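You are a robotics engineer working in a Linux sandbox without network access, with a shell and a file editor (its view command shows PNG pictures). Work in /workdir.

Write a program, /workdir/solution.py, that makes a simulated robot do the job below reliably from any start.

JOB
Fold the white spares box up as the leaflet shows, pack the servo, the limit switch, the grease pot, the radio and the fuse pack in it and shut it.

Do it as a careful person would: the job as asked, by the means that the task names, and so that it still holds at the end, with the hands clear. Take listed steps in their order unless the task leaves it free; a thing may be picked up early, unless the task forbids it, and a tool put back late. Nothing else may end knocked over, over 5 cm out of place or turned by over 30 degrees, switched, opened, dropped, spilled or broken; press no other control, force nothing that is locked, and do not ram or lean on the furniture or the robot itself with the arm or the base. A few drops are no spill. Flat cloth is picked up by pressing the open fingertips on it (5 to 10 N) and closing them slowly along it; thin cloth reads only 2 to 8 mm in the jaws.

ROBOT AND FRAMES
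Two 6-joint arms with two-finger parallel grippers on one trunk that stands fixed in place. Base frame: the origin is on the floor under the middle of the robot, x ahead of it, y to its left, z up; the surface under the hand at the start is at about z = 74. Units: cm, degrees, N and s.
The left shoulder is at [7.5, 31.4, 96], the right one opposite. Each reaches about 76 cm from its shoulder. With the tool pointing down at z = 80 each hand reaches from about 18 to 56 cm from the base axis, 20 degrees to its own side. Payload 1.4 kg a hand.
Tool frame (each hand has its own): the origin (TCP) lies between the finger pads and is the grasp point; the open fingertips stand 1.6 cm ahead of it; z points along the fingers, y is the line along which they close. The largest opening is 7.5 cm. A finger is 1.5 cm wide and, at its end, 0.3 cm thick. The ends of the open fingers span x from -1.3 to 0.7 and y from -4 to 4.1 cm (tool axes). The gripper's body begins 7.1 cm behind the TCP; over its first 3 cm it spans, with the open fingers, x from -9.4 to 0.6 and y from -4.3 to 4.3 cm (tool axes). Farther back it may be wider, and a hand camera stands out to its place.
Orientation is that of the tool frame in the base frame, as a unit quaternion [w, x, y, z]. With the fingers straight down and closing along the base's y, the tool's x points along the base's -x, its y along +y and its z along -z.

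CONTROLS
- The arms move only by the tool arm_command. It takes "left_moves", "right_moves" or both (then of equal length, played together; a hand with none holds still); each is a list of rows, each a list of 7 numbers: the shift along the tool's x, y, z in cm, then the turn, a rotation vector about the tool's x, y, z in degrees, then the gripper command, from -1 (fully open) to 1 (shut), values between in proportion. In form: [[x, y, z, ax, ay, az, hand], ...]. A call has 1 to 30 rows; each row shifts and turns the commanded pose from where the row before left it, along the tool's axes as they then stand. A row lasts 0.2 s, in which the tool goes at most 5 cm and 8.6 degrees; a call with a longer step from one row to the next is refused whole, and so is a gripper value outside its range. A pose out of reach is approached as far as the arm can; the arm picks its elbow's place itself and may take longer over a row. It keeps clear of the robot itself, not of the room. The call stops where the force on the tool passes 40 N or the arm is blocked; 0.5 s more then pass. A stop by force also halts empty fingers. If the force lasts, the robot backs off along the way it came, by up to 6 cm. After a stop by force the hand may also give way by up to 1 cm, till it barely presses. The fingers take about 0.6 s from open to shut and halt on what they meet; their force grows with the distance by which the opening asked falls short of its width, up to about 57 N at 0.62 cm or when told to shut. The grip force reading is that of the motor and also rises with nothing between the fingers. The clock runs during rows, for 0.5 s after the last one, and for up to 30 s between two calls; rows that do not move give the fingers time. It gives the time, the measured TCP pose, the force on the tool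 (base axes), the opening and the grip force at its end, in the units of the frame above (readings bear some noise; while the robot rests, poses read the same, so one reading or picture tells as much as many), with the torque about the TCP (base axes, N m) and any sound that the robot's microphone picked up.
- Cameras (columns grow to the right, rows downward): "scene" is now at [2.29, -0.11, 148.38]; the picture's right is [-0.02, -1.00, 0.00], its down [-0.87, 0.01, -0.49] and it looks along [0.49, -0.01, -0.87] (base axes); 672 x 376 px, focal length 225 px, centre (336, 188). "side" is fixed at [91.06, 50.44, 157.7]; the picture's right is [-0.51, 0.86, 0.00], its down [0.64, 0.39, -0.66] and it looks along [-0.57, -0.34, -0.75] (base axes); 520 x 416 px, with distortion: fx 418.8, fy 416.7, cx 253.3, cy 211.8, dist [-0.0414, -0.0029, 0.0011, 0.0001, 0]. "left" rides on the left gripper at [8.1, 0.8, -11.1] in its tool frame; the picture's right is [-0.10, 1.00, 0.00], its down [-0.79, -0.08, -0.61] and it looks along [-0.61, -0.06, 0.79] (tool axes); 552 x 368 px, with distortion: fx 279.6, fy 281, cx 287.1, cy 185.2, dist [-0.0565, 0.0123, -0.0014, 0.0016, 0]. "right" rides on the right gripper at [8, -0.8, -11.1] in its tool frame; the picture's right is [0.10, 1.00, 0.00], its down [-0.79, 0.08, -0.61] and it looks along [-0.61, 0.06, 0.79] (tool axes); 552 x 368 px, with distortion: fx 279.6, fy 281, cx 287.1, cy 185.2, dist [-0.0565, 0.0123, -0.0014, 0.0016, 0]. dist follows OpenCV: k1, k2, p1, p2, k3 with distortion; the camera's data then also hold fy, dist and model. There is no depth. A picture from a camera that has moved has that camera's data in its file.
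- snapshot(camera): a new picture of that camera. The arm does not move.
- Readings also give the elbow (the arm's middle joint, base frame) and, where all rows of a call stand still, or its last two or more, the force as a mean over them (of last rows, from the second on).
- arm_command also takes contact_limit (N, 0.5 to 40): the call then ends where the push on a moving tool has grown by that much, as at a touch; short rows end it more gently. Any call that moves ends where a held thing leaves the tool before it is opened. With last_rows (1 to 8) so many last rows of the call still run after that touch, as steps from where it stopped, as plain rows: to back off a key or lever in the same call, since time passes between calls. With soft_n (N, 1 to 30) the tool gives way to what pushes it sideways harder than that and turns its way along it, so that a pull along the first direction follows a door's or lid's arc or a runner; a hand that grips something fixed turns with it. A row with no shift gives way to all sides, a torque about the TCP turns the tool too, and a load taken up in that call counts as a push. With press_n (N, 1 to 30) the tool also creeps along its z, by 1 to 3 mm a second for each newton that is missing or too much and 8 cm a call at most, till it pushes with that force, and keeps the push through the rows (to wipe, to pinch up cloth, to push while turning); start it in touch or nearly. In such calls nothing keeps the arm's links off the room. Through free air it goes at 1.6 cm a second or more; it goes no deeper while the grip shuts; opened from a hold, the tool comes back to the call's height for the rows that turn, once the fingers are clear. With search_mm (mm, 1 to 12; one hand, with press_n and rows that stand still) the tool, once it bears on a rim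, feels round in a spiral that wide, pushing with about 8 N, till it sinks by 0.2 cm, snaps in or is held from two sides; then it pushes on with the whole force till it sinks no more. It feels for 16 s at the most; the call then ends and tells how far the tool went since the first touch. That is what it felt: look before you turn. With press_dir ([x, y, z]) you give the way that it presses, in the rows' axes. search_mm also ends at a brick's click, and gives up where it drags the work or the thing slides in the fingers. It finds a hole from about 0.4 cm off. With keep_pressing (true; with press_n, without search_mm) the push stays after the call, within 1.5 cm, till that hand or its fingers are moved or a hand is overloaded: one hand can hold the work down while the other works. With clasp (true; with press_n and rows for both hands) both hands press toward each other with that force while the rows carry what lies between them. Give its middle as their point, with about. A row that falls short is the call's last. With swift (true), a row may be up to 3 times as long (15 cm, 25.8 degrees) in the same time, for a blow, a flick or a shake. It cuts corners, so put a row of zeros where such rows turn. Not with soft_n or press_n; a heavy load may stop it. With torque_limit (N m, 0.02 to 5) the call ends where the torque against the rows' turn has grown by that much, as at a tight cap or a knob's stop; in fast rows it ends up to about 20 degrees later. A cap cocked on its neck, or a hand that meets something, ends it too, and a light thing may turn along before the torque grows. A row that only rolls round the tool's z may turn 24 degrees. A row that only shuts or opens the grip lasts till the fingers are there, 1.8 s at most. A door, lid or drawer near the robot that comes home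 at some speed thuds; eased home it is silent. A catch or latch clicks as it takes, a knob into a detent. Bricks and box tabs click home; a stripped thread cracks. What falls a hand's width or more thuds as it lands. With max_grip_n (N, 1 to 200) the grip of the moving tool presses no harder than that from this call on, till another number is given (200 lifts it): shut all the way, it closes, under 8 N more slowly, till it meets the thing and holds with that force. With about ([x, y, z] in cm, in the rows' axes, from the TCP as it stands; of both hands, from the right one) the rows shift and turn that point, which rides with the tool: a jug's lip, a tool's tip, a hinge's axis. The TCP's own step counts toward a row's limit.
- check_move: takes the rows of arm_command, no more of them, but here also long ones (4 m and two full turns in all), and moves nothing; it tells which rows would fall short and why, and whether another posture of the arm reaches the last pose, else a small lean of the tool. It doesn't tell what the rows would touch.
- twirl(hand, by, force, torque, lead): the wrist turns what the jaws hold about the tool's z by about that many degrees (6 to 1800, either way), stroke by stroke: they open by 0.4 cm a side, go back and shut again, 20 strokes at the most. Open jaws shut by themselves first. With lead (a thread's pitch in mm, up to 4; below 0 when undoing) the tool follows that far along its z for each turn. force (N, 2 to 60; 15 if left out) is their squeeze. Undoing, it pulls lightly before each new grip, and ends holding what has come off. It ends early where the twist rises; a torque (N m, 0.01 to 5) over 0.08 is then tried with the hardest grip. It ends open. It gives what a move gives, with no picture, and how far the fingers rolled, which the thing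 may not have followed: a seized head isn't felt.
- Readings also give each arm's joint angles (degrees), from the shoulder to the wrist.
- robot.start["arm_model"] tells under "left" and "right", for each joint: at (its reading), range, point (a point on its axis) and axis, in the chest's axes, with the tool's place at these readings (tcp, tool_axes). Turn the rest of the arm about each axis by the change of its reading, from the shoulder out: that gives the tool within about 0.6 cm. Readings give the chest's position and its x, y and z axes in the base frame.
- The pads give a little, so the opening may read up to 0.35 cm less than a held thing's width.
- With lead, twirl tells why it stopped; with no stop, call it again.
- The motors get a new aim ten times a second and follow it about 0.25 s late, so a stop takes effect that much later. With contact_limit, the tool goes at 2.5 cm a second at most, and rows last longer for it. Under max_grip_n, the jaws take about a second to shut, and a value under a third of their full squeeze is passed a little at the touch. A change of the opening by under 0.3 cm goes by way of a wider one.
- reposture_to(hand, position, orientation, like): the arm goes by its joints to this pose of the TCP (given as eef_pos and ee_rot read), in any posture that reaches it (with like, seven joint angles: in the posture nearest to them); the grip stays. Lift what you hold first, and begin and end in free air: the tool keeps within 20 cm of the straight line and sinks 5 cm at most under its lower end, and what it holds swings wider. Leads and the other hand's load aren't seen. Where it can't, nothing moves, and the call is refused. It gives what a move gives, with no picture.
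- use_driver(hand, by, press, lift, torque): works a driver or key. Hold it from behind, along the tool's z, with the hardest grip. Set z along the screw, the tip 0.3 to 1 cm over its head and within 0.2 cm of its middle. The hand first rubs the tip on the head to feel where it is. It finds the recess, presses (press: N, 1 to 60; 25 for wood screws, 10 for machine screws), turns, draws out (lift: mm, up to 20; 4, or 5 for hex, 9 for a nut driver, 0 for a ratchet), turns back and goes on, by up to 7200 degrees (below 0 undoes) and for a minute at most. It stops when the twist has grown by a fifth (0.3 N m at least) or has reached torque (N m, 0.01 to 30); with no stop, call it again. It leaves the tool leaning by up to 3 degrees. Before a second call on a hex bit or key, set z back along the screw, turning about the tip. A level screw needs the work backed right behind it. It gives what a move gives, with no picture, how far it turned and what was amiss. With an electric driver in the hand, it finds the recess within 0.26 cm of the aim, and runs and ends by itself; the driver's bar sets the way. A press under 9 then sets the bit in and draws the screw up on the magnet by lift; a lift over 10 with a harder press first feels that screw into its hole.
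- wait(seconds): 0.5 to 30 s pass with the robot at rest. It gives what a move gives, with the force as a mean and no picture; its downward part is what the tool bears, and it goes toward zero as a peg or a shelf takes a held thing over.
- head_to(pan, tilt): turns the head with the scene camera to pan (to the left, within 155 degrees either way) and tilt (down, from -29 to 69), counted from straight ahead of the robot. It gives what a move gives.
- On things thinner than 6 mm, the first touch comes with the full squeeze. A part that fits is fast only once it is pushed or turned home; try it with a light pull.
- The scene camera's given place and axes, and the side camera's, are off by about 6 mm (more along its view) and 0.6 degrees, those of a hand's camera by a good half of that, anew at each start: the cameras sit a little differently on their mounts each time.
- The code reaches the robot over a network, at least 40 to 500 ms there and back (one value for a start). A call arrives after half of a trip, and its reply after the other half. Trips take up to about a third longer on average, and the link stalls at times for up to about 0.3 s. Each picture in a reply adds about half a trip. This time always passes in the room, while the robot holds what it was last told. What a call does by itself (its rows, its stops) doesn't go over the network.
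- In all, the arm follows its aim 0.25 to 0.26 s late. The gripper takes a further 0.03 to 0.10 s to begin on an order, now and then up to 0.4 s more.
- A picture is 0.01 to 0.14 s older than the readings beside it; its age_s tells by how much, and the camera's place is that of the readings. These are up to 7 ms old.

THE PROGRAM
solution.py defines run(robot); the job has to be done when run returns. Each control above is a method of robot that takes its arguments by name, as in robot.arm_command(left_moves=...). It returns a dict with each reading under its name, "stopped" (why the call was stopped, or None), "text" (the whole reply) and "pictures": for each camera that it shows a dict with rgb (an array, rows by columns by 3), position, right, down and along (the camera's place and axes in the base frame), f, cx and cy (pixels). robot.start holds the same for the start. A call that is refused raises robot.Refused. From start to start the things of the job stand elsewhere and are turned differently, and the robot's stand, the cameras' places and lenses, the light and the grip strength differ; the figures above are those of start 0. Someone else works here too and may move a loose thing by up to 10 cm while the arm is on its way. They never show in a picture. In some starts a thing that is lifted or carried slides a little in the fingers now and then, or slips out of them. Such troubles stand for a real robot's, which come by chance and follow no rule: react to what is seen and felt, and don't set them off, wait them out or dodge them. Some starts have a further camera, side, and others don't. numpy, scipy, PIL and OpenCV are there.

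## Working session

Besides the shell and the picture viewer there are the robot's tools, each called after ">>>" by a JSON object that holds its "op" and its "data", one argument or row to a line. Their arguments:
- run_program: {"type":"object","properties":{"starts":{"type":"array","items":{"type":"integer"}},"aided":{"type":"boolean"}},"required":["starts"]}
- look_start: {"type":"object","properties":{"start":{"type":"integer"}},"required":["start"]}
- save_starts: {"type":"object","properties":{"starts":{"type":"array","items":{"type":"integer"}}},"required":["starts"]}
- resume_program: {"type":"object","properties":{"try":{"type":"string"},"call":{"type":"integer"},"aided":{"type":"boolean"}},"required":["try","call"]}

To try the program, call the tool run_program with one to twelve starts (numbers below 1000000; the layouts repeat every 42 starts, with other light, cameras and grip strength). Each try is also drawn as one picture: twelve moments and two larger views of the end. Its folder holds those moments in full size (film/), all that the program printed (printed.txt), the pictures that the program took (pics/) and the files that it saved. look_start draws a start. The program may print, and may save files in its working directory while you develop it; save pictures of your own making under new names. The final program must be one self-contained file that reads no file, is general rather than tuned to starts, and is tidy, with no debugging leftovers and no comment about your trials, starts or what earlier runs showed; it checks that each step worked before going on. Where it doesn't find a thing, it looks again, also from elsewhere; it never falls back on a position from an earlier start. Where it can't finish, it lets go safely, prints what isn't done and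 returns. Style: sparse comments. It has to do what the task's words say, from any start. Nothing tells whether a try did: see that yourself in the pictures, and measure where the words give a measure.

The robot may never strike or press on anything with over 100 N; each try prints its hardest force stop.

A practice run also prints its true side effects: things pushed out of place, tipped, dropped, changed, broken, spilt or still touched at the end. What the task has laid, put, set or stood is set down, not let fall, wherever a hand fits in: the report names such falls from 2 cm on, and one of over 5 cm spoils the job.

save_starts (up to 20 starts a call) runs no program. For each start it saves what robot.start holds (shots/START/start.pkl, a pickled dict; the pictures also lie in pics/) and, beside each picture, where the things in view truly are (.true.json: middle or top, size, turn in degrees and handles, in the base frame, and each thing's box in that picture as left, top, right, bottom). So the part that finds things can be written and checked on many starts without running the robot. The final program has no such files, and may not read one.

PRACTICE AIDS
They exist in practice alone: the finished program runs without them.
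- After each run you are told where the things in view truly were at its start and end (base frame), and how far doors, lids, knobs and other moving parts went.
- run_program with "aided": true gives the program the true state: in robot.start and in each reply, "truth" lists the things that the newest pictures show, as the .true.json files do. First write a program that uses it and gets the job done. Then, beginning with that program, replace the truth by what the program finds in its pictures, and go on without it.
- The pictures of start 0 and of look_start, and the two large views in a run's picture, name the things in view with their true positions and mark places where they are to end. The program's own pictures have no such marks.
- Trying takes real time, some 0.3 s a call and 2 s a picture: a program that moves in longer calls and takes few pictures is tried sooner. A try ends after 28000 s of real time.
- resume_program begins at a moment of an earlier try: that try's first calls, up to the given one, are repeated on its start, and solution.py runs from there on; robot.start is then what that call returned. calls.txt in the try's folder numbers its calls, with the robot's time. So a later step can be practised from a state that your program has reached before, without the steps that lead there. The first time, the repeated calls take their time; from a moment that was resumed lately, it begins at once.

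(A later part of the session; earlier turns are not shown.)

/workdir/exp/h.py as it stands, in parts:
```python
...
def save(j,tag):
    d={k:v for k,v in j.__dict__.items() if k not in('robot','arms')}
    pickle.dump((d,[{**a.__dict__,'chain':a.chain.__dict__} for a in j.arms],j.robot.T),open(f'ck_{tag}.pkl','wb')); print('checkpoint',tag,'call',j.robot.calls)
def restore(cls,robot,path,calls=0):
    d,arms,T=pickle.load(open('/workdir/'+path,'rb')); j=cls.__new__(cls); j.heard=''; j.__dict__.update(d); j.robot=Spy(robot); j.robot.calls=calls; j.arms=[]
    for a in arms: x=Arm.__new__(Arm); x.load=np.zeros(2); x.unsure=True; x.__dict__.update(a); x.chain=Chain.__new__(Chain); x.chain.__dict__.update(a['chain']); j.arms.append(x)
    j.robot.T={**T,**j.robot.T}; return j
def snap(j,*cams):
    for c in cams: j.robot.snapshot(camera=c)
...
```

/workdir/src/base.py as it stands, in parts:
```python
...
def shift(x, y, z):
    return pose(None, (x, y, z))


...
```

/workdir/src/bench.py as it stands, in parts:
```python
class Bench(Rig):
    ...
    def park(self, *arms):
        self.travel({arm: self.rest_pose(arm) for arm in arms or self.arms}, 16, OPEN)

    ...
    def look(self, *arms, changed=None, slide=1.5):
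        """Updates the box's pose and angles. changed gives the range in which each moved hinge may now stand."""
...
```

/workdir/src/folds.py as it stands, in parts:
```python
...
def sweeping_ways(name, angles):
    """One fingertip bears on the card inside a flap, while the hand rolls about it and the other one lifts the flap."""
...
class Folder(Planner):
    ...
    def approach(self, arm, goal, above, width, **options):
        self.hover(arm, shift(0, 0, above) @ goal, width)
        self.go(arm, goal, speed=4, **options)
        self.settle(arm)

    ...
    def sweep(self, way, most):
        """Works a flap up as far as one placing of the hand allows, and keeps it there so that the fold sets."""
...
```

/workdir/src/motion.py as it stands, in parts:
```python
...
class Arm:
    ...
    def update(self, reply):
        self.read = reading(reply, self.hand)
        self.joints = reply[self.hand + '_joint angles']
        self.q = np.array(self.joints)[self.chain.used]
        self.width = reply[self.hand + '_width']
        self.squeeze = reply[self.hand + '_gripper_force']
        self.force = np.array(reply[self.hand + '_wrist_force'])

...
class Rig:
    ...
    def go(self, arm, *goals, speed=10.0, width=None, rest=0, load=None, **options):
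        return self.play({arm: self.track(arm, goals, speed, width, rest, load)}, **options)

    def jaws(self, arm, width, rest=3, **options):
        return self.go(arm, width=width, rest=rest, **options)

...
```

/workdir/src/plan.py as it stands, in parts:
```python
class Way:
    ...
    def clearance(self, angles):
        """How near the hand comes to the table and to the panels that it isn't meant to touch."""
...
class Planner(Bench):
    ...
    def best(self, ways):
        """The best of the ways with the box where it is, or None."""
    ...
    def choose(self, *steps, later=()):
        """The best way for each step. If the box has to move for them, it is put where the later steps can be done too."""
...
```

```bash
cd /workdir; cat src/base.py src/track.py; cat pl.py
```

```text
"""Folds the white spares box from its flat blank, packs five parts in it and shuts it."""
import functools
import itertools
import re

import cv2
import numpy as np
from scipy import ndimage
from scipy.optimize import least_squares
from scipy.spatial.transform import Rotation

HANDS = ('left', 'right')
TABLE = 74.0
DOWN = np.diag([-1.0, 1.0, -1.0])


class Trouble(Exception):
    """A step that could not be done."""


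def vec(*a):
    return np.array(a, float)


def unit(v):
    return np.asarray(v, float) / np.linalg.norm(v)


def cos(degrees):
    return np.cos(np.radians(degrees))


def sin(degrees):
    return np.sin(np.radians(degrees))


def bearing(y, x):
    return np.degrees(np.arctan2(y, x))


def wrap(degrees, period=360):
    return (degrees + period / 2) % period - period / 2


def rot(v):
    """The matrix of a rotation vector in degrees."""
    return cv2.Rodrigues(np.radians(np.asarray(v, float)))[0]


def unrot(R):
    return np.degrees(Rotation.from_matrix(R).as_rotvec())


def pose(R=None, p=(0, 0, 0)):
    T = np.eye(4)
    if R is not None:
        T[:3, :3] = R
    T[:3, 3] = p
    return T


def shift(x, y, z):
    return pose(None, (x, y, z))


def planar(x, y, yaw, z=0.0):
    return pose(rot((0, 0, yaw)), (x, y, z))


def yaw_of(T):
    return bearing(T[1, 0], T[0, 0])


def nudge(x):
    return pose(rot(x[:3]), x[3:6])


def inv(T):
    return pose(T[:3, :3].T, -T[:3, :3].T @ T[:3, 3])


def apply(T, X):
    return np.asarray(X, float) @ T[:3, :3].T + T[:3, 3]


def turn_about(point, v):
    R = rot(v)
    return pose(R, np.asarray(point, float) - R @ point)


def blend(A, B, s):
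    return pose(A[:3, :3] @ rot(s * unrot(A[:3, :3].T @ B[:3, :3])), A[:3, 3] + s * (B[:3, 3] - A[:3, 3]))


def apart(A, B):
    """The distance and the angle between two poses."""
    return np.linalg.norm(B[:3, 3] - A[:3, 3]), np.linalg.norm(unrot(A[:3, :3].T @ B[:3, :3]))


class Chain:
    """The kinematics of an arm: an upright joint, three parallel ones and a two-joint wrist."""

    def __init__(self, model, chest):
        self.used = [i for i, a in enumerate(model['axis']) if np.linalg.norm(a) > 0.5]
        self.at = np.array(model['at'], float)[self.used]
        self.lo, self.hi = np.array(model['range'], float)[self.used].T
        self.points = apply(chest, np.array(model['point'])[self.used])
        self.axes = np.array([chest[:3, :3] @ unit(model['axis'][i]) for i in self.used])
        self.tool = chest @ pose(Rotation.from_matrix(np.array(model['tool_axes']).T).as_matrix(), model['tcp'])
        normal, bend, roll = self.axes[[1, 4, 5]]
        self.square = self.at.copy()
        self.square[4] += wrap(bearing(-normal @ roll, normal @ np.cross(bend, roll)), 180)
        T, points, axes = self.frames(self.square)
        wrist = points[5] + axes[5] * ((points[4] - points[5]) @ axes[5])
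        self.wrist = apply(inv(T), wrist)
        self.heading = bearing(-axes[1][0], axes[1][1])
        back = rot((0, 0, -self.heading))
        self.plane = [complex(*(back @ (p - points[0]))[[0, 2]]) for p in (*points[1:4], wrist)]
        self.basis = Rotation.from_matrix(back @ np.array([axes[1], axes[4], np.cross(axes[1], axes[4])]).T).as_matrix()
        self.roll_sign = np.sign(axes[5] @ np.cross(axes[1], axes[4]))
        self.rest = (back @ T[:3, :3]).T @ self.basis

    def frames(self, q):
        T, points, axes = np.eye(4), [], []
        for p, a, d in zip(self.points, self.axes, q - self.at):
            points.append(apply(T, p))
            axes.append(T[:3, :3] @ a)
            T = T @ turn_about(p, a * d)
        return T @ self.tool, np.array(points), np.array(axes)

    def forward(self, q):
        return self.frames(q)[0]

    def inverse(self, T):
        """Joint angles for an array of tool poses, and the room in degrees that is left to the nearest limit."""
        R = T[..., :3, :3]
        W = T[..., :3, 3] + R @ self.wrist - self.points[0]
        heading = bearing(W[..., 1], W[..., 0])
        c, s = cos(heading)[..., None], sin(heading)[..., None]
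        M = np.stack([c * R[..., 0, :] + s * R[..., 1, :], c * R[..., 1, :] - s * R[..., 0, :], R[..., 2, :]], -2)
        M = self.basis.T @ M @ self.rest
        pitch = bearing(-M[..., 1, 2], M[..., 2, 2])
        bend = np.degrees(np.arcsin(np.clip(M[..., 0, 2], -1, 1)))
        roll = bearing(-M[..., 0, 1], M[..., 0, 0]) * self.roll_sign
        shoulder, elbow, hand, wrist = self.plane
        span = np.hypot(W[..., 0], W[..., 1]) + 1j * W[..., 2] - shoulder
        span = span - (wrist - hand) * np.exp(-1j * np.radians(pitch))
        a, b, d = abs(elbow - shoulder), abs(hand - elbow), np.abs(span)
        upper = np.angle(span) + np.arccos(np.clip((a * a + d * d - b * b) / (2 * a * d), -1, 1))
        lower = np.angle(span - a * np.exp(1j * upper))
        first = wrap(np.degrees(np.angle(elbow - shoulder) - upper))
        second = wrap(np.degrees(np.angle(hand - elbow) - lower))
        turn = wrap(heading - self.heading) * np.sign(self.axes[0][2])
        q = wrap(self.square + np.stack([turn, first, second - first, pitch - second, bend, roll], -1))
        return q, np.minimum(np.minimum(q - self.lo, self.hi - q).min(-1), 5 * (a + b - 0.6 - d))


class Picture:
    def __init__(self, data):
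        self.rgb = np.asarray(data['rgb'])
        self.K = np.array([[data['f'], 0, data['cx']], [0, data.get('fy', data['f']), data['cy']], [0, 0, 1.0]])
        self.dist = np.array(data.get('dist', np.zeros(5)), float)
        R = Rotation.from_matrix(np.array([data['right'], data['down'], data['along']]).T).as_matrix()
        self.given = pose(R, data['position'])
        self.T = self.given
        self.balls = []

    def pixels(self, C):
        """The pixels of points in the camera's frame."""
        z = np.maximum(C[..., 2], 0.5)
        x, y = C[..., 0] / z, C[..., 1] / z
        k1, k2, p1, p2 = self.dist[:4]
        r = np.minimum(x * x + y * y, 2.5)
        g = 1 + r * (k1 + k2 * r)
        u = x * g + 2 * p1 * x * y + p2 * (r + 2 * x * x)
        v = y * g + 2 * p2 * x * y + p1 * (r + 2 * y * y)
        return np.stack([self.K[0, 0] * u + self.K[0, 2], self.K[1, 1] * v + self.K[1, 2]], -1)

    def project(self, X, T=None):
        return self.pixels(apply(inv(self.T if T is None else T), X))

    def on_plane(self, uv, z):
        n = cv2.undistortPoints(np.array(uv, float).reshape(-1, 1, 2), self.K, self.dist).reshape(-1, 2)
        d = np.c_[n, np.ones(len(n))] @ self.T[:3, :3].T
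        return self.T[:3, 3] + d * ((z - self.T[2, 3]) / np.minimum(d[:, 2], -1e-3))[:, None]

    def from_above(self, xs, ys, z):
        """The level plane at height z on a grid (rows along x, columns along y), and where it is in view."""
        X = np.stack([*np.meshgrid(xs, ys, indexing='ij'), np.full((len(xs), len(ys)), z)], -1)
        C = apply(inv(self.T), X)
        uv = self.pixels(C).astype(np.float32)
        h, w = self.rgb.shape[:2]
        seen = (C[..., 2] > 1) & (uv > 0).all(-1) & (uv < (w - 1, h - 1)).all(-1)
        return cv2.remap(self.rgb, uv, None, cv2.INTER_LINEAR).astype(np.float32), seen


class View:
    """A picture, prepared for laying the box's outline on it. doubt is that of its pose, in degrees and cm."""

    def __init__(self, picture, doubt):
        self.picture, self.doubt = picture, doubt
        rgb = picture.rgb.astype(np.float32)
        grey = 0.5 * rgb.min(2) + 0.5 * rgb.mean(2)
        self.grey = cv2.GaussianBlur(grey, (0, 0), 0.7) / max(np.percentile(grey, 98), 60)
        dark = cv2.morphologyEx((self.grey < 0.36).astype(np.uint8), cv2.MORPH_OPEN, np.ones((9, 9)))
        self.covered = cv2.dilate(dark, np.ones((5, 5))).astype(np.float32)
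        for ball in picture.balls:
            depth = apply(inv(picture.T), ball[:3])[2]
            if depth > 12:
                centre = np.clip(picture.project(ball[:3]), -2000, 2000).astype(int)
                cv2.circle(self.covered, tuple(map(int, centre)), int(picture.K[0, 0] * ball[3] / depth), 1.0, -1)

    def features(self, C, angles, among=None):
        return Features(self, C, angles, among)


class Features:
    """The rim points that should show from the camera pose C (box frame), and how they lie in the picture."""

    def __init__(self, view, C, angles, among):
        self.view, picture = view, view.picture
        poses = panel_poses(angles)
        eye = C[:3, 3]
        height = np.einsum('ni,ni->n', eye - poses[:, :3, 3], poses[:, :3, 2]) - CARD / 2
        face = np.sign(height)
        T = poses[RIM_PANEL]
        sight = eye - np.einsum('nij,nj->ni', T[:, :3, :3], RIM_PLACE) - T[:, :3, 3]
        far = np.linalg.norm(sight, axis=1)
        out = np.einsum('nij,nj->ni', T[:, :3, :3], RIM_OUT)
        grazed = np.abs(height[RIM_PANEL]) < 0.1 * far
        shaded = face[RIM_PANEL] * T[:, 2, 2] < 0.6
        flute = (grazed | shaded) & (RIM_BEYOND < 0) & ((out * sight).sum(1) > 0.4 * far)
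        place = RIM_PLACE + np.outer(face[RIM_PANEL] * ~flute, (0, 0, CARD / 2))
        X = np.einsum('nij,nj->ni', T[:, :3, :3], place) + T[:, :3, 3]
        fold = np.einsum('ni,ni->n', T[:, :3, 2], poses[RIM_BEYOND][:, :3, 2])
        edge = (RIM_BEYOND < 0) | (face[RIM_PANEL] != face[RIM_BEYOND]) & (fold < 0.8)
        line = ~edge & (fold > 0.97) & (RIM_BEYOND > RIM_PANEL) & (face[RIM_PANEL] > 0)
        keep = ((edge | line) & ~grazed | flute) & (apply(inv(C), X)[:, 2] > 0.45 * far)
        if among is not None:
            keep &= np.isin(RIM_PANEL, [NAMES.index(n) for n in among])
        uv = picture.project(X, C)
        h, w = view.grey.shape
        k = np.flatnonzero(keep & (uv > 3).all(1) & (uv < (w - 4, h - 4)).all(1))
        k = k[~hidden(X[k], RIM_PANEL[k], eye, poses)]
        self.panel, self.place, self.X, self.uv, self.line = RIM_PANEL[k], place[k], X[k], uv[k], line[k]
        self.flute, self.shaded, self.scale = flute[k], shaded[k], picture.K[0, 0] / far[k]
        t = picture.project(self.X + 0.05 * np.cross(out[k], T[k, :3, 2]), C) - self.uv
        n = np.c_[-t[:, 1], t[:, 0]] / (np.linalg.norm(t, axis=1)[:, None] + 1e-9)
        self.normal = n * np.where(((picture.project(self.X + 0.05 * out[k], C) - self.uv) * n).sum(1) < 0, -1, 1)[:, None]

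    def response(self, offsets):
        """How much each point looks like its edge or crease, at offsets along the normal; nan where covered."""
        if len(self.uv) == 0:
            return np.zeros((0, len(offsets)))

        def sample(image, Q, outside):
            return cv2.remap(image, Q.astype(np.float32), None, cv2.INTER_LINEAR, borderValue=outside)

        Q = self.uv[:, None] + offsets[None, :, None] * self.normal[:, None]
        step = np.select([self.line, self.flute], [np.clip(0.35 * self.scale, 1.5, 6), 0.14 * self.scale + 1.2], 1.3)
        inner, middle, outer = (sample(self.view.grey, Q + s * (self.normal * step[:, None])[:, None], np.nan) for s in (-1, 0, 1))
        e = np.select([self.line[:, None], self.flute[:, None], self.shaded[:, None]],
                      [3 * (np.minimum(inner, outer) - middle), 0.8 * (inner + outer - 2 * middle), np.abs(inner - outer)],
                      inner - outer)
        bright = np.where((self.flute | self.shaded)[:, None], np.maximum(inner, outer), inner) > 0.42
        return np.where(sample(self.view.covered, Q, 1.0) > 0, np.nan, np.where(bright, e, 0))

    def evidence(self, slack=2.0):
        e = self.response(np.linspace(-slack, slack, 5))
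        return float((np.clip(e[~np.isnan(e).any(1)].max(1) / 0.12, 0, 1) - 0.35).sum()) if len(e) else 0.0

    def match(self, reach):
        """Keeps the points that have an edge within reach pixels, and notes where it is."""
        offsets = np.arange(-reach, reach + 0.1, 0.5)
        e = self.response(offsets)
        seen = ~np.isnan(e[:, len(offsets) // 2])
        self.expected = np.bincount(self.panel[seen & ~self.line], minlength=len(NAMES))
        e = np.nan_to_num(e)
        j = (np.minimum(e, 0.4) * (1 - 0.5 * np.abs(offsets) / reach)).argmax(1)
        for _ in range(3):
            j = np.clip(j, 1, len(offsets) - 2)
            around = np.take_along_axis(e, j[:, None] + np.arange(-1, 2), 1)
            middle, j = j, j + around.argmax(1) - 1
        bend = np.minimum(around[:, 0] + around[:, 2] - 2 * around[:, 1], -1e-6)
        offset = offsets[middle] + 0.5 * np.clip((around[:, 0] - around[:, 2]) / (2 * bend), -1, 1)
        ok = seen & (around[:, 1] > 0.05) & (j == middle)
        self.goal = (self.uv + offset[:, None] * self.normal)[ok]
        self.weight = (np.clip(around[:, 1] / 0.2, 0.3, 1) * np.where(self.line, 0.5, 1))[ok]
        self.panel, self.place, self.normal, self.line = self.panel[ok], self.place[ok], self.normal[ok], self.line[ok]
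        return self

    def misses(self, C, poses):
        T = poses[self.panel]
        X = np.einsum('nij,nj->ni', T[:, :3, :3], self.place) + T[:, :3, 3]
        return ((self.view.picture.project(X, C) - self.goal) * self.normal).sum(1)


class Fit:
    """The box laid on some views: its pose B, its hinge angles, and how well they agree.

    doubts gives, for the hinges that may change, by how many degrees; slide the same in cm for the box.
    """

    def __init__(self, views, B, angles, doubts=None, slide=2.0, reaches=(8, 5, 3, 3), among=None):
        self.views, free = views, list(doubts or {})
        sigma = np.r_[0.3, 0.3, 3 * slide, slide, slide, 0.05, [doubts[n] for n in free],
                      np.repeat([d for v in views for d in v.doubt], 3)]

        def state(x):
            cameras = [v.picture.T @ nudge(e) for v, e in zip(views, x[6 + len(free):].reshape(-1, 6))]
            return B @ nudge(x), {**angles, **{n: angles[n] + d for n, d in zip(free, x[6:])}}, cameras

        def misses(x):
            B1, angles1, cameras = state(x)
            poses = panel_poses(angles1)
            return np.concatenate([f.misses(inv(B1) @ C, poses) for f, C in zip(found, cameras)] + [2 * x / sigma])

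        x = np.zeros(len(sigma))
        for reach in reaches:
            B1, angles1, cameras = state(x)
            found = [v.features(inv(B1) @ C, angles1, among).match(reach) for v, C in zip(views, cameras)]
            weight = np.concatenate([f.weight for f in found])
            n = len(weight)
            r = r0 = misses(x)
            J = np.array([(misses(x + 0.01 * d) - r0) / 0.01 for d in np.eye(len(x))]).T
            for width in np.geomspace(reach, max(0.25 * reach, 0.8), 5):
                w = np.r_[weight / (1 + (r[:n] / width) ** 2) ** 2, np.ones(len(x))]
                H = J.T @ (J * w[:, None])
                step = -np.linalg.solve(H, J.T @ (w * r0))
                r = r0 + J @ step
            x = x + step
        self.B, self.angles, self.cameras = state(x)
        self.covariance = 4 * np.linalg.inv(H)
        self.spread = dict(zip(free, np.sqrt(np.diag(self.covariance))[6:]))
        good = (np.abs(r[:n]) < 1.3) & ~np.concatenate([f.line for f in found])
        self.good = np.bincount(np.concatenate([f.panel for f in found])[good], minlength=len(NAMES))
        self.expected = sum(f.expected for f in found)
        self.merit = self.good.sum() - 0.35 * self.expected.sum()

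    def share(self, names=NAMES, least=30):
        k = [NAMES.index(n) for n in names]
        return self.good[k].sum() / max(self.expected[k].sum(), least)

    def worth(self, changed):
        """The merit, with what the moved panels leave unexplained counted more heavily."""
        k = [NAMES.index(n) for n in NAMES if any(n in family(name) for name in changed)]
        return self.merit - 0.6 * (self.expected - self.good)[k].sum()


def best_offsets(views, B, angles, moves, steps, among=None, count=3):
    """Tries every sum of three small moves of the box, each times its steps; returns the best poses."""
    grid = np.stack(np.meshgrid(*steps, indexing='ij'), -1)
    total = np.zeros(grid.shape[:3])
    for view in views:
        f = view.features(inv(B) @ view.picture.T, angles, among)
        if len(f.uv) < 8:
            continue
        J = np.array([((view.picture.project(apply(m(0.1) @ B, f.X)) - f.uv) * f.normal).sum(1) / 0.1 for m in moves])
        reach = int(min(np.abs(J).T.dot([np.abs(s).max() for s in steps]).max(), 120)) + 2
        e = np.nan_to_num(f.response(np.arange(-reach, reach + 1.0)))
        e = ndimage.maximum_filter1d(np.clip(e / 0.2, 0, 1), 5, axis=1) * np.where(f.line, 0.3, 1)[:, None]
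        for i, layer in enumerate(grid):
            at = np.clip(np.rint(layer @ J).astype(int) + reach, 0, 2 * reach)
            total[i] += e[np.arange(len(e)), at].sum(-1)
    peaks = sorted(map(tuple, np.argwhere(total == ndimage.maximum_filter(total, 5))), key=lambda p: -total[p])
    return [moves[0](grid[p][0]) @ moves[1](grid[p][1]) @ moves[2](grid[p][2]) @ B for p in peaks[:count]]


def slid_poses(views, B, angles, cm, degrees, among):
    moves = [lambda d: shift(d, 0, 0), lambda d: shift(0, d, 0), lambda d: turn_about(B[:3, 3], (0, 0, d))]
    steps = np.linspace(-cm, cm, 21)
    return best_offsets(views, B, angles, moves, [steps, steps, np.linspace(-degrees, degrees, 15)], among)


def likely_angles(views, B, angles, ranges, count=4):
    """The sets of angles that the views bear out best, within the ranges of a hinge or of two in a row."""
    among = family(next(iter(ranges)))
    steps = [np.arange(low, high + 1, 2.0 if len(ranges) == 1 else 5.0) for low, high in ranges.values()]
    tried = [{**angles, **dict(zip(ranges, values))} for values in itertools.product(*steps)]
    merit = [sum(v.features(inv(B) @ v.picture.T, a, among).evidence(1 + len(ranges)) for v in views) for a in tried]
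    merit = ndimage.gaussian_filter(np.reshape(merit, [len(s) for s in steps]), 0.7 / len(ranges))
    peaks = np.flatnonzero(merit == ndimage.maximum_filter(merit, 3))
    return [tried[i] for i in peaks[np.argsort(-merit.ravel()[peaks])][:count]]
import sys,os
os.chdir('/tmp')
for f in 'base model track scene motion calib bench parts plan folds lid items job'.split():
    if os.path.exists(f'/workdir/src/{f}.py'): exec(compile(open(f'/workdir/src/{f}.py').read(),f,'exec'))
import pickle,time
np.set_printoptions(precision=2, suppress=True, linewidth=200)
def load(path,cls=None):
    cls=cls or Folder
    d,arms,T=pickle.load(open('/workdir/'+path,'rb')); j=cls.__new__(cls); j.__dict__.update(d); j.arms=[]
    for a in arms: x=Arm.__new__(Arm); x.load=np.zeros(2); x.unsure=True; x.__dict__.update(a); x.chain=Chain.__new__(Chain); x.chain.__dict__.update(a['chain']); j.arms.append(x)
    j.T=T
    def slide(goal): print('slide',j.B[:2,3],yaw_of(j.B),'->',goal[:2,3],yaw_of(goal)); j.B=goal
    j.slide_box=slide
    return j
```

View /workdir/runs/064_start13/film.png

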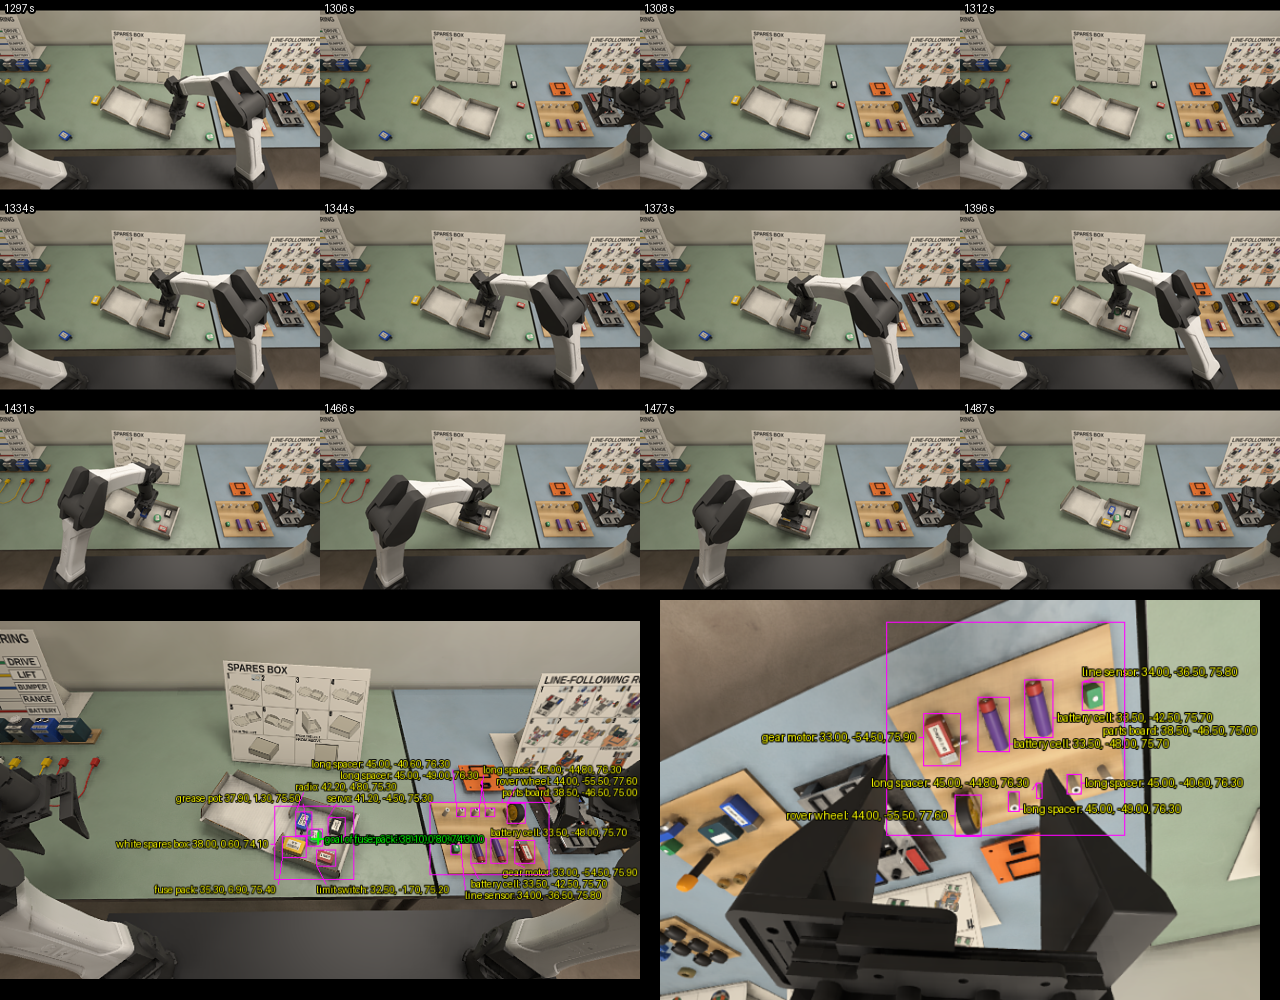

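```bash
cd /workdir; ls start0/pics; ls v | head -40; cat runs/061_start13/trace.txt | tail -45 | cut -c1-200; cat shots/0/pics/000_scene.true.json | head -c 5000
```

```text
000_left.json
000_left.png
000_right.json
000_right.png
000_scene.json
000_scene.png
000_side.json
000_side.png
a.png
b.png
mos.npy
o1.txt
o2.txt
789 slide_box<choose       16,-1?,90?,86,86?,87,92 |r p8.4,-6.0,2.70 e-0.1,0.0,-0.1 w0.19 g53 F-4,-7,2 
790 slide_box<choose       16,-1?,90?,86,86?,87,92 |r p7.8,-4.7,2.69 e0.0,0.0,-0.1 w0.19 g53 F-0,-1,2 
791 slide_box<choose       16,-1?,90?,86,86?,87,92 |r p7.8,-4.7,2.74 e0.2,0.2,-0.1 w0.19 g53 F6,9,5 
792 let_go<slide_box       16,-1?,90?,86,86?,87,92 |r p8.4,-6.0,2.78 e0.2,0.1,-0.0 w2.53 g0 F0,-0,0 
793 let_go<slide_box       16,-1?,90?,86,86?,87,92 |r p8.4,-5.9,6.52 e0.2,0.2,-0.8 w2.53 g0 F1,0,-3 
796 travel<approach        16,-1?,90,86?,86?,87,92 |r p-0.0,-9.0,6.77 e-0.0,-0.2,0.2 w2.98 g0 F0,0,3 
797 approach<steady        16,-1?,90?,86?,86?,87,92 |r p-0.1,-9.0,3.84 e-0.1,-0.2,0.2 w2.98 g0 F-0,-0,3 
798 settle<approach        16,-1?,90?,86?,86?,87,92 |r p0.0,-8.9,3.51 e0.0,-0.1,-0.1 w2.98 g0 F-4,-4,2 
799 steady<<module>        16,-1?,90?,86?,86?,87,92 |r p0.0,-8.8,3.52 e0.0,-0.0,-0.1 w0.88 g53 F-5,-3,2 
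800 travel<<module>        16?,-1,90,86,86,87?,92? |l p-0.2,33.4,9.04 e-0.2,0.3,0.0 w0.02 g40 F-4,-1,3 |r p0.0,-8.8,3.52 e0.0,0.0,-0.1 w0.88 g53 F-4,-4,2 
801 <module><_run_code     16?,-1,90,86,86,87?,92? |l p-0.3,33.3,3.07 e-0.3,0.2,0.0 w0.02 g41 F-2,-1,3 
802 settle<<module>        16?,-1,90,86,86,87?,92? |l p-0.0,33.1,2.95 e-0.0,0.0,-0.1 w0.02 g40 F-7,-4,2 
803 <module><_run_code     16?,-1,90,86,86,87?,92? |l p-0.2,29.5,2.70 e-0.2,-0.1,-0.3 w0.02 g41 F6,4,-4 
804 <module><_run_code     16?,-0,90,86,86,87?,92? |l p0.3,29.0,5.00 e0.3,0.2,-0.8 w0.02 g41 F7,6,-3 
805 <module><_run_code     16?,2,90,86,86,87?,92? |l p0.3,27.9,7.57 e0.3,0.3,-0.8 w0.02 g41 F5,5,-2 
806 <module><_run_code     16?,4,90,86,86,87?,92? |l p0.3,26.4,10.00 e0.3,0.4,-0.8 w0.02 g41 F5,4,-2 
807 <module><_run_code     16?,6,90,86,86,87?,92? |l p0.3,24.7,12.30 e0.3,0.4,-0.7 w0.02 g41 F7,4,-2 
808 <module><_run_code     16?,8,90,86,86,87?,92? |l p0.3,22.7,14.24 e0.3,0.5,-0.7 w0.02 g41 F6,4,-2 
809 <module><_run_code     16?,10,90,86,86,87?,92? |l p0.3,20.6,15.96 e0.3,0.5,-0.6 w0.02 g41 F8,4,-1 
810 <module><_run_code     16?,10,90,86,86,87?,92? |l p0.1,18.4,17.40 e0.1,0.6,-0.4 w0.02 g40 F7,3,-1 
811 <module><_run_code     16?,10,90,86,86,87?,92? |l p0.0,15.9,18.46 e0.0,0.6,-0.4 w0.02 g41 F8,4,-0 
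812 <module><_run_code     16?,10,90,86,86,87?,92? |l p0.0,13.2,18.70 e0.0,0.5,-0.2 w0.02 g41 F7,4,-0 
813 <module><_run_code     16?,10,90,86,86,87?,92? |l p0.2,10.9,18.29 e0.2,0.6,-0.2 w0.02 g42 F7,3,-1 
814 <module><_run_code     16?,10,90,86,86,87?,92? |l p-0.0,8.2,18.10 e-0.0,0.2,0.2 w0.02 g41 F-1,1,-1 
815 <module><_run_code     16?,14,90,86,86,87?,92? |l p-0.1,6.3,17.23 e-0.1,0.0,0.3 w0.02 g40 F6,1,1 
816 <module><_run_code     16?,21,90,86,86,87?,92? |l p-0.1,4.9,16.60 e-0.1,0.1,0.4 w0.02 g41 F-3,1,0 
817 <module><_run_code     16?,21,90,86,86,87?,92? |l p0.0,4.9,16.52 e0.0,0.1,0.4 w0.02 g41 F3,2,2 
818 <module><_run_code     16?,15,90,86,86,87?,92? |l p0.1,5.0,16.47 e0.1,0.1,0.3 w0.02 g41 F2,0,0 |r p0.1,-8.7,4.33 e0.1,-0.2,-0.5 w2.16 g0 F-0,1,1 
819 settle<<module>        16?,16,90,86,86,87?,92? |r p-0.0,-8.5,4.56 e-0.0,0.0,-0.2 w2.16 g1 F2,1,-4 
820 settle<<module>        16?,16,90,86,86,87?,92? |r p0.1,-8.4,4.81 e0.1,0.1,0.0 w2.16 g0 F-0,-1,-5 
822 <module><_run_code     16?,24,90,86,86,87?,92? |l p0.1,3.3,16.32 e0.1,0.1,0.5 w0.02 g41 F-7,3,0 |r p0.1,-8.4,4.82 e0.1,0.1,0.0 w2.16 g0 F1,-0,-5 
823 <module><_run_code     90,32,90,86,86,87?,92? |l p0.2,1.7,15.78 e0.2,0.1,0.5 w0.02 g41 F-7,3,-1 |r p0.1,-8.5,4.82 e0.1,0.0,0.0 w2.17 g0 F1,-1,-4 
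825 <module><_run_code     91,40,90,86,86,87?,92? |l p0.1,0.2,14.98 e0.1,0.1,0.5 w0.02 g41 F-5,4,1 |r p0.0,-8.5,4.83 e0.0,0.0,0.0 w2.17 g1 F-0,-1,-4 
827 <module><_run_code     91,41,90,84,86,87?,92? |l p-0.0,-0.9,14.96 e-0.0,0.5,1.5 w0.02 g41 F-2,13,19 |r p0.0,-8.6,4.76 e0.0,-0.1,-0.0 w2.17 g2 F1,-2,-4 
829 <module><_run_code     92,48,90,64,86,87?,92? |l p-0.2,-1.5,13.51 e-0.2,1.3,1.3 w0.02 g41 F-1,14,20 |r p-0.0,-8.6,4.87 e-0.0,-0.1,0.1 w2.17 g1 F3,-3,-0 
831 <module><_run_code     94,48,90,60,86,87?,92? |l p-1.3,-0.1,11.36 e-1.3,3.9,0.6 w0.02 g41 F-4,17,15 |r p-0.1,-8.7,5.04 e-0.1,-0.2,0.2 w2.23 g3 F0,-7,4 
833 <module><_run_code     95,47,90,58,86,87?,92? |l p-1.4,-0.2,10.76 e-1.4,4.8,1.7 w0.02 g40 F3,17,32 
835 <module><_run_code     95,47,90,57,86,87?,92? |l p-1.8,0.6,11.11 e-1.8,6.4,3.9 w0.02 g0 F-1,3,6 |r p-0.2,-8.7,5.12 e-0.2,-0.2,0.3 w2.18 g2 F0,-4,2 STOP 
839 <module><_run_code     92,39,90,69,86,87?,92? |l p-1.7,0.1,10.84 e0.2,-0.5,-0.3 w0.02 g0 F-0,1,3 |r p0.3,-10.0,8.52 e0.3,-0.0,-0.3 w2.14 g0 F-0,1,-4 
840 <module><_run_code     99,42,126,69?,88,87?,121 |l p-2.1,-1.6,8.42 e-2.1,4.8,3.2 w0.02 g0 F1,3,5 |r p-0.1,-10.8,7.95 e-0.1,-0.8,-0.9 w2.12 g0 F-0,-1,-1 STOP 
842 press<<module>         99,42,126,69?,87,87?,121 |l p-2.4,-1.3,8.12 e-0.3,0.3,0.2 w0.02 g0 F-0,4,10 |r p-0.0,-10.9,7.88 e0.0,-0.1,-0.1 w2.12 g0 F-0,-1,-1 
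843 press<<module>         99,42,126,69?,85,87?,121 |l p-2.7,-0.9,7.71 e-0.6,0.7,-0.3 w0.02 g0 F-6,8,7 |r p-0.0,-10.9,7.85 e0.0,-0.1,-0.1 w2.12 g0 F0,-0,-1 
844 <module><_run_code     99,42,126,69?,84,87?,121 |l p-2.7,-0.9,7.68 e-0.6,0.7,-0.3 w0.02 g0 F-5,6,8 
846 lift_off<<module>      74,30,91,75,84,87?,93 |l p-1.8,-2.1,13.48 e0.4,-0.5,-1.0 w0.02 g0 F2,-0,-2 |r p-0.0,-10.9,7.84 e0.0,-0.1,-0.1 w2.16 g0 F1,-0,-1 
847 <module><_run_code     74,30,91,75,84,87?,92 |l p-2.0,-1.9,13.58 e0.2,-0.3,-0.9 w0.02 g0 F2,-1,-2 
{"time_s": 0.0, "things": [{"name": "white spares box", "centre": [38.1, 9.9, 74.1], "size": [17.3, 18.3, 0.3], "yaw": 18.0, "tilt": 0, "foot_top_z": [74.0, 74.3], "box": [279, 177, 340, 232]}, {"name": "servo", "centre": [26.2, -19.6, 75.0], "size": [5.4, 4.1, 2.0], "yaw": 72.0, "tilt": 0, "foot_top_z": [74.0, 76.0], "box": [386, 225, 403, 240]}, {"name": "white spares box inside", "top": [38.1, 10.1, 74.3], "size": [14.6, 14.6], "yaw": 18.0}, {"name": "limit switch", "centre": [40.3, -20.5, 74.9], "size": [4.2, 3.5, 1.8], "yaw": 91.0, "tilt": 0, "foot_top_z": [74.0, 75.8], "box": [385, 190, 398, 201]}, {"name": "grease pot", "centre": [49.9, -22.8, 75.2], "size": [4.2, 4.2, 2.4], "yaw": -59.0, "tilt": 0, "foot_top_z": [74.0, 76.4], "box": [389, 167, 401, 179]}, {"name": "radio", "centre": [55.7, 29.5, 75.0], "size": [6.6, 3.4, 2.0], "yaw": -58.0, "tilt": 0, "foot_top_z": [74.0, 76.0], "box": [252, 157, 269, 170]}, {"name": "fuse pack", "centre": [47.1, 51.4, 75.1], "size": [5.4, 3.6, 2.2], "yaw": 119.0, "tilt": 0, "foot_top_z": [74.0, 76.2], "box": [191, 174, 210, 189]}, {"name": "battery cell", "centre": [33.5, -42.5, 75.7], "size": [1.8, 6.4, 1.8], "yaw": -90.0, "tilt": 0, "foot_top_z": [74.8, 76.6], "box": [452, 202, 463, 221]}, {"name": "white spares box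 lid flap", "centre": [27.8, 41.7, 74.1], "handles": [[27.4, 42.9, 74.1]], "moves": "turns", "axis": [0.95, 0.31, 0.0], "pivot": [28.4, 39.7, 74.1], "now": 0.0, "shut_open": [90.0, 0.0], "box": [207, 210, 222, 251]}, {"name": "battery cell", "centre": [33.5, -48.0, 75.7], "size": [1.8, 6.4, 1.8], "yaw": -90.0, "tilt": 0, "foot_top_z": [74.8, 76.6], "box": [468, 202, 479, 220]}, {"name": "line sensor", "centre": [34.0, -36.5, 75.8], "size": [1.5, 2.1, 2.0], "yaw": -90.0, "tilt": 0, "foot_top_z": [74.8, 76.8], "box": [436, 206, 444, 214]}, {"name": "gear motor", "centre": [33.0, -54.5, 75.9], "size": [2.1, 5.5, 2.2], "yaw": -90.0, "tilt": 0, "foot_top_z": [74.8, 77.0], "box": [485, 203, 500, 221]}, {"name": "parts board", "centre": [38.5, -46.5, 75.0], "size": [26.0, 22.0, 2.1], "yaw": -90.0, "tilt": 0, "foot_top_z": [74.0, 76.1], "box": [421, 174, 510, 229]}, {"name": "long spacer", "centre": [45.0, -44.8, 76.3], "size": [1.2, 1.2, 3.0], "yaw": -90.0, "tilt": 0, "foot_top_z": [74.8, 77.8]}, {"name": "long spacer", "centre": [45.0, -40.6, 76.3], "size": [1.2, 1.2, 3.0], "yaw": -90.0, "tilt": 0, "foot_top_z": [74.8, 77.8]}, {"name": "long spacer", "centre": [45.0, -49.0, 76.3], "size": [1.2, 1.2, 3.0], "yaw": -90.0, "tilt": 0, "foot_top_z": [74.8, 77.8]}]}
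```

```bash
cd /workdir; cat > exp/e35.py <<'EOF'
def steady(j,way):
    j.approach(way.arm,j.B@way.poses[0],3,3.0); j.jaws(way.arm,0,rest=4,max_grip_n=20); way.arm.busy=True
def ok(j,ws): return j.best([w for w in ws if w.clearance(j.angles)>0.7])
@guarded
def run(robot):
    j=restore(Packer,robot,'runs/064_start13/ck_packed.pkl',907); L,R=j.arms
    for a in j.arms: a.update(j.robot.last)
    j.watch=('back','lid','flap','wing+','wing-','back ear+','back ear-'); j.frame=np.eye(4)
    j.height=lambda: 13.0
    for n,most in (('wing+',172),('wing-',172),('flap',180)):
        for k in range(2):
            j.angles.update(back=0.0,lid=0.0)
            way=j.choose(sweeping_ways(n,j.angles))
            j.sweep(way,most)
            j.go(way.arm,shift(0,0,4)@way.arm.goal)
            j.look(way.arm,changed={'back':(0,20)}); j.look(way.arm,changed={n:(60,125)})
            if j.robot.T[n]>(99 if n=='flap' else 93): break
    del j.height
    j.park(); j.look(changed={'back':(0,20)}); snap(j,'side')
    save(j,'overbent')
EOF
./b2 exp/e35.py
```

```text
(no output)
```

>>> {"op": "resume_program", "data": {
  "try": "064_start13",
  "call": 907,
  "aided": true
}}

```text
start 13: the program ran to its end; ended at 1639 s after 89 calls; force stops 0; side effects: none; picture: runs/065_start13/film.png
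truly, at the start (base frame, cm): white spares box middle [41.7, 1.5, 74.1], turned 18.0 degrees; servo middle [62.0, -21.9, 75.0], turned 0.0 degrees; white spares box inside top [41.7, 1.7, 74.3], turned 18.0 degrees; limit switch middle [46.9, -24.4, 74.9], turned -113.0 degrees; grease pot middle [27.3, -25.6, 75.2], turned -82.0 degrees; radio middle [28.4, 48.6, 75.0], turned -118.0 degrees; fuse pack middle [50.3, 37.4, 75.1], turned 163.0 degrees; white spares box left front ear middle [34.8, -13.0, 74.1], turned to -0.0 degrees (shut 90.0, open 0.0); white spares box wall top middle [46.1, -12.2, 74.1], turned to -0.0 degrees (shut 90.0, open 0.0); white spares box inner wall middle [47.0, -14.8, 74.1], turned to 0.0 degrees (shut 90.0, open 0.0); white spares box front wall middle [45.3, -9.5, 74.1], turned to -0.0 degrees (shut 90.0, open 0.0); white spares box left side middle [31.2, -1.8, 74.1], turned to 0.0 degrees (shut 90.0, open 0.0); line sensor middle [34.0, -36.5, 75.8], turned -90.0 degrees; long spacer middle [45.0, -36.4, 76.3], turned -90.0 degrees; white spares box lid flap middle [31.6, 33.3, 74.1], turned to 0.0 degrees (shut 90.0, open 0.0); white spares box right front ear middle [55.9, -6.3, 74.1], turned to -0.0 degrees (shut 90.0, open 0.0)
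truly, at the end (base frame, cm): white spares box middle [37.8, 4.3, 74.1], turned -16.0 degrees; servo middle [41.4, -0.6, 75.3], turned -16.0 degrees; white spares box inside top [37.9, 4.5, 74.3], turned -16.0 degrees; limit switch middle [32.4, 1.4, 75.2], turned -105.0 degrees; grease pot middle [37.6, 4.9, 75.5], turned -173.0 degrees; radio middle [41.4, 8.8, 75.3], turned 166.0 degrees; fuse pack middle [34.4, 10.2, 75.4], turned 76.0 degrees; battery cell middle [33.5, -48.0, 75.7], turned -90.0 degrees; gear motor middle [33.0, -54.5, 75.9], turned -90.0 degrees; battery cell middle [33.5, -42.5, 75.7], turned -90.0 degrees; line sensor middle [34.0, -36.5, 75.8], turned -90.0 degrees; parts board middle [38.5, -46.5, 75.0], turned -90.0 degrees; rover wheel middle [44.0, -55.5, 77.6], turned -172.0 degrees; long spacer middle [45.0, -49.0, 76.3], turned -90.0 degrees; long spacer middle [45.0, -44.8, 76.3], turned -90.0 degrees; long spacer middle [45.0, -40.6, 76.3], turned -90.0 degrees
truly, parts that move: white spares box left front ear turns from 90 (shut) to 0 (open) degrees: -0 at the start, -0 to -0 on the way, -0 at the end; white spares box wall top turns from 90 (shut) to 0 (open) degrees: -0 at the start, -0 to 75.5 on the way, 74.2 at the end; white spares box inner wall turns from 90 (shut) to 0 (open) degrees: 0 at the start, 0 to 104.8 on the way, 104.7 at the end; white spares box front wall turns from 90 (shut) to 0 (open) degrees: -0 at the start, -0 to 89.8 on the way, 89.7 at the end; white spares box left side turns from 90 (shut) to 0 (open) degrees: 0 at the start, 0 to 88.7 on the way, 88.5 at the end; white spares box lid flap turns from 90 (shut) to 0 (open) degrees: 0 at the start, 0 to 172 on the way, 103.2 at the end; white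 spares box right front ear turns from 90 (shut) to 0 (open) degrees: -0 at the start, -0 to -0 on the way, -0 at the end; white spares box right side turns from 90 (shut) to 0 (open) degrees: 90.3 at the start, 90.1 to 91.6 on the way, 91.6 at the end
```

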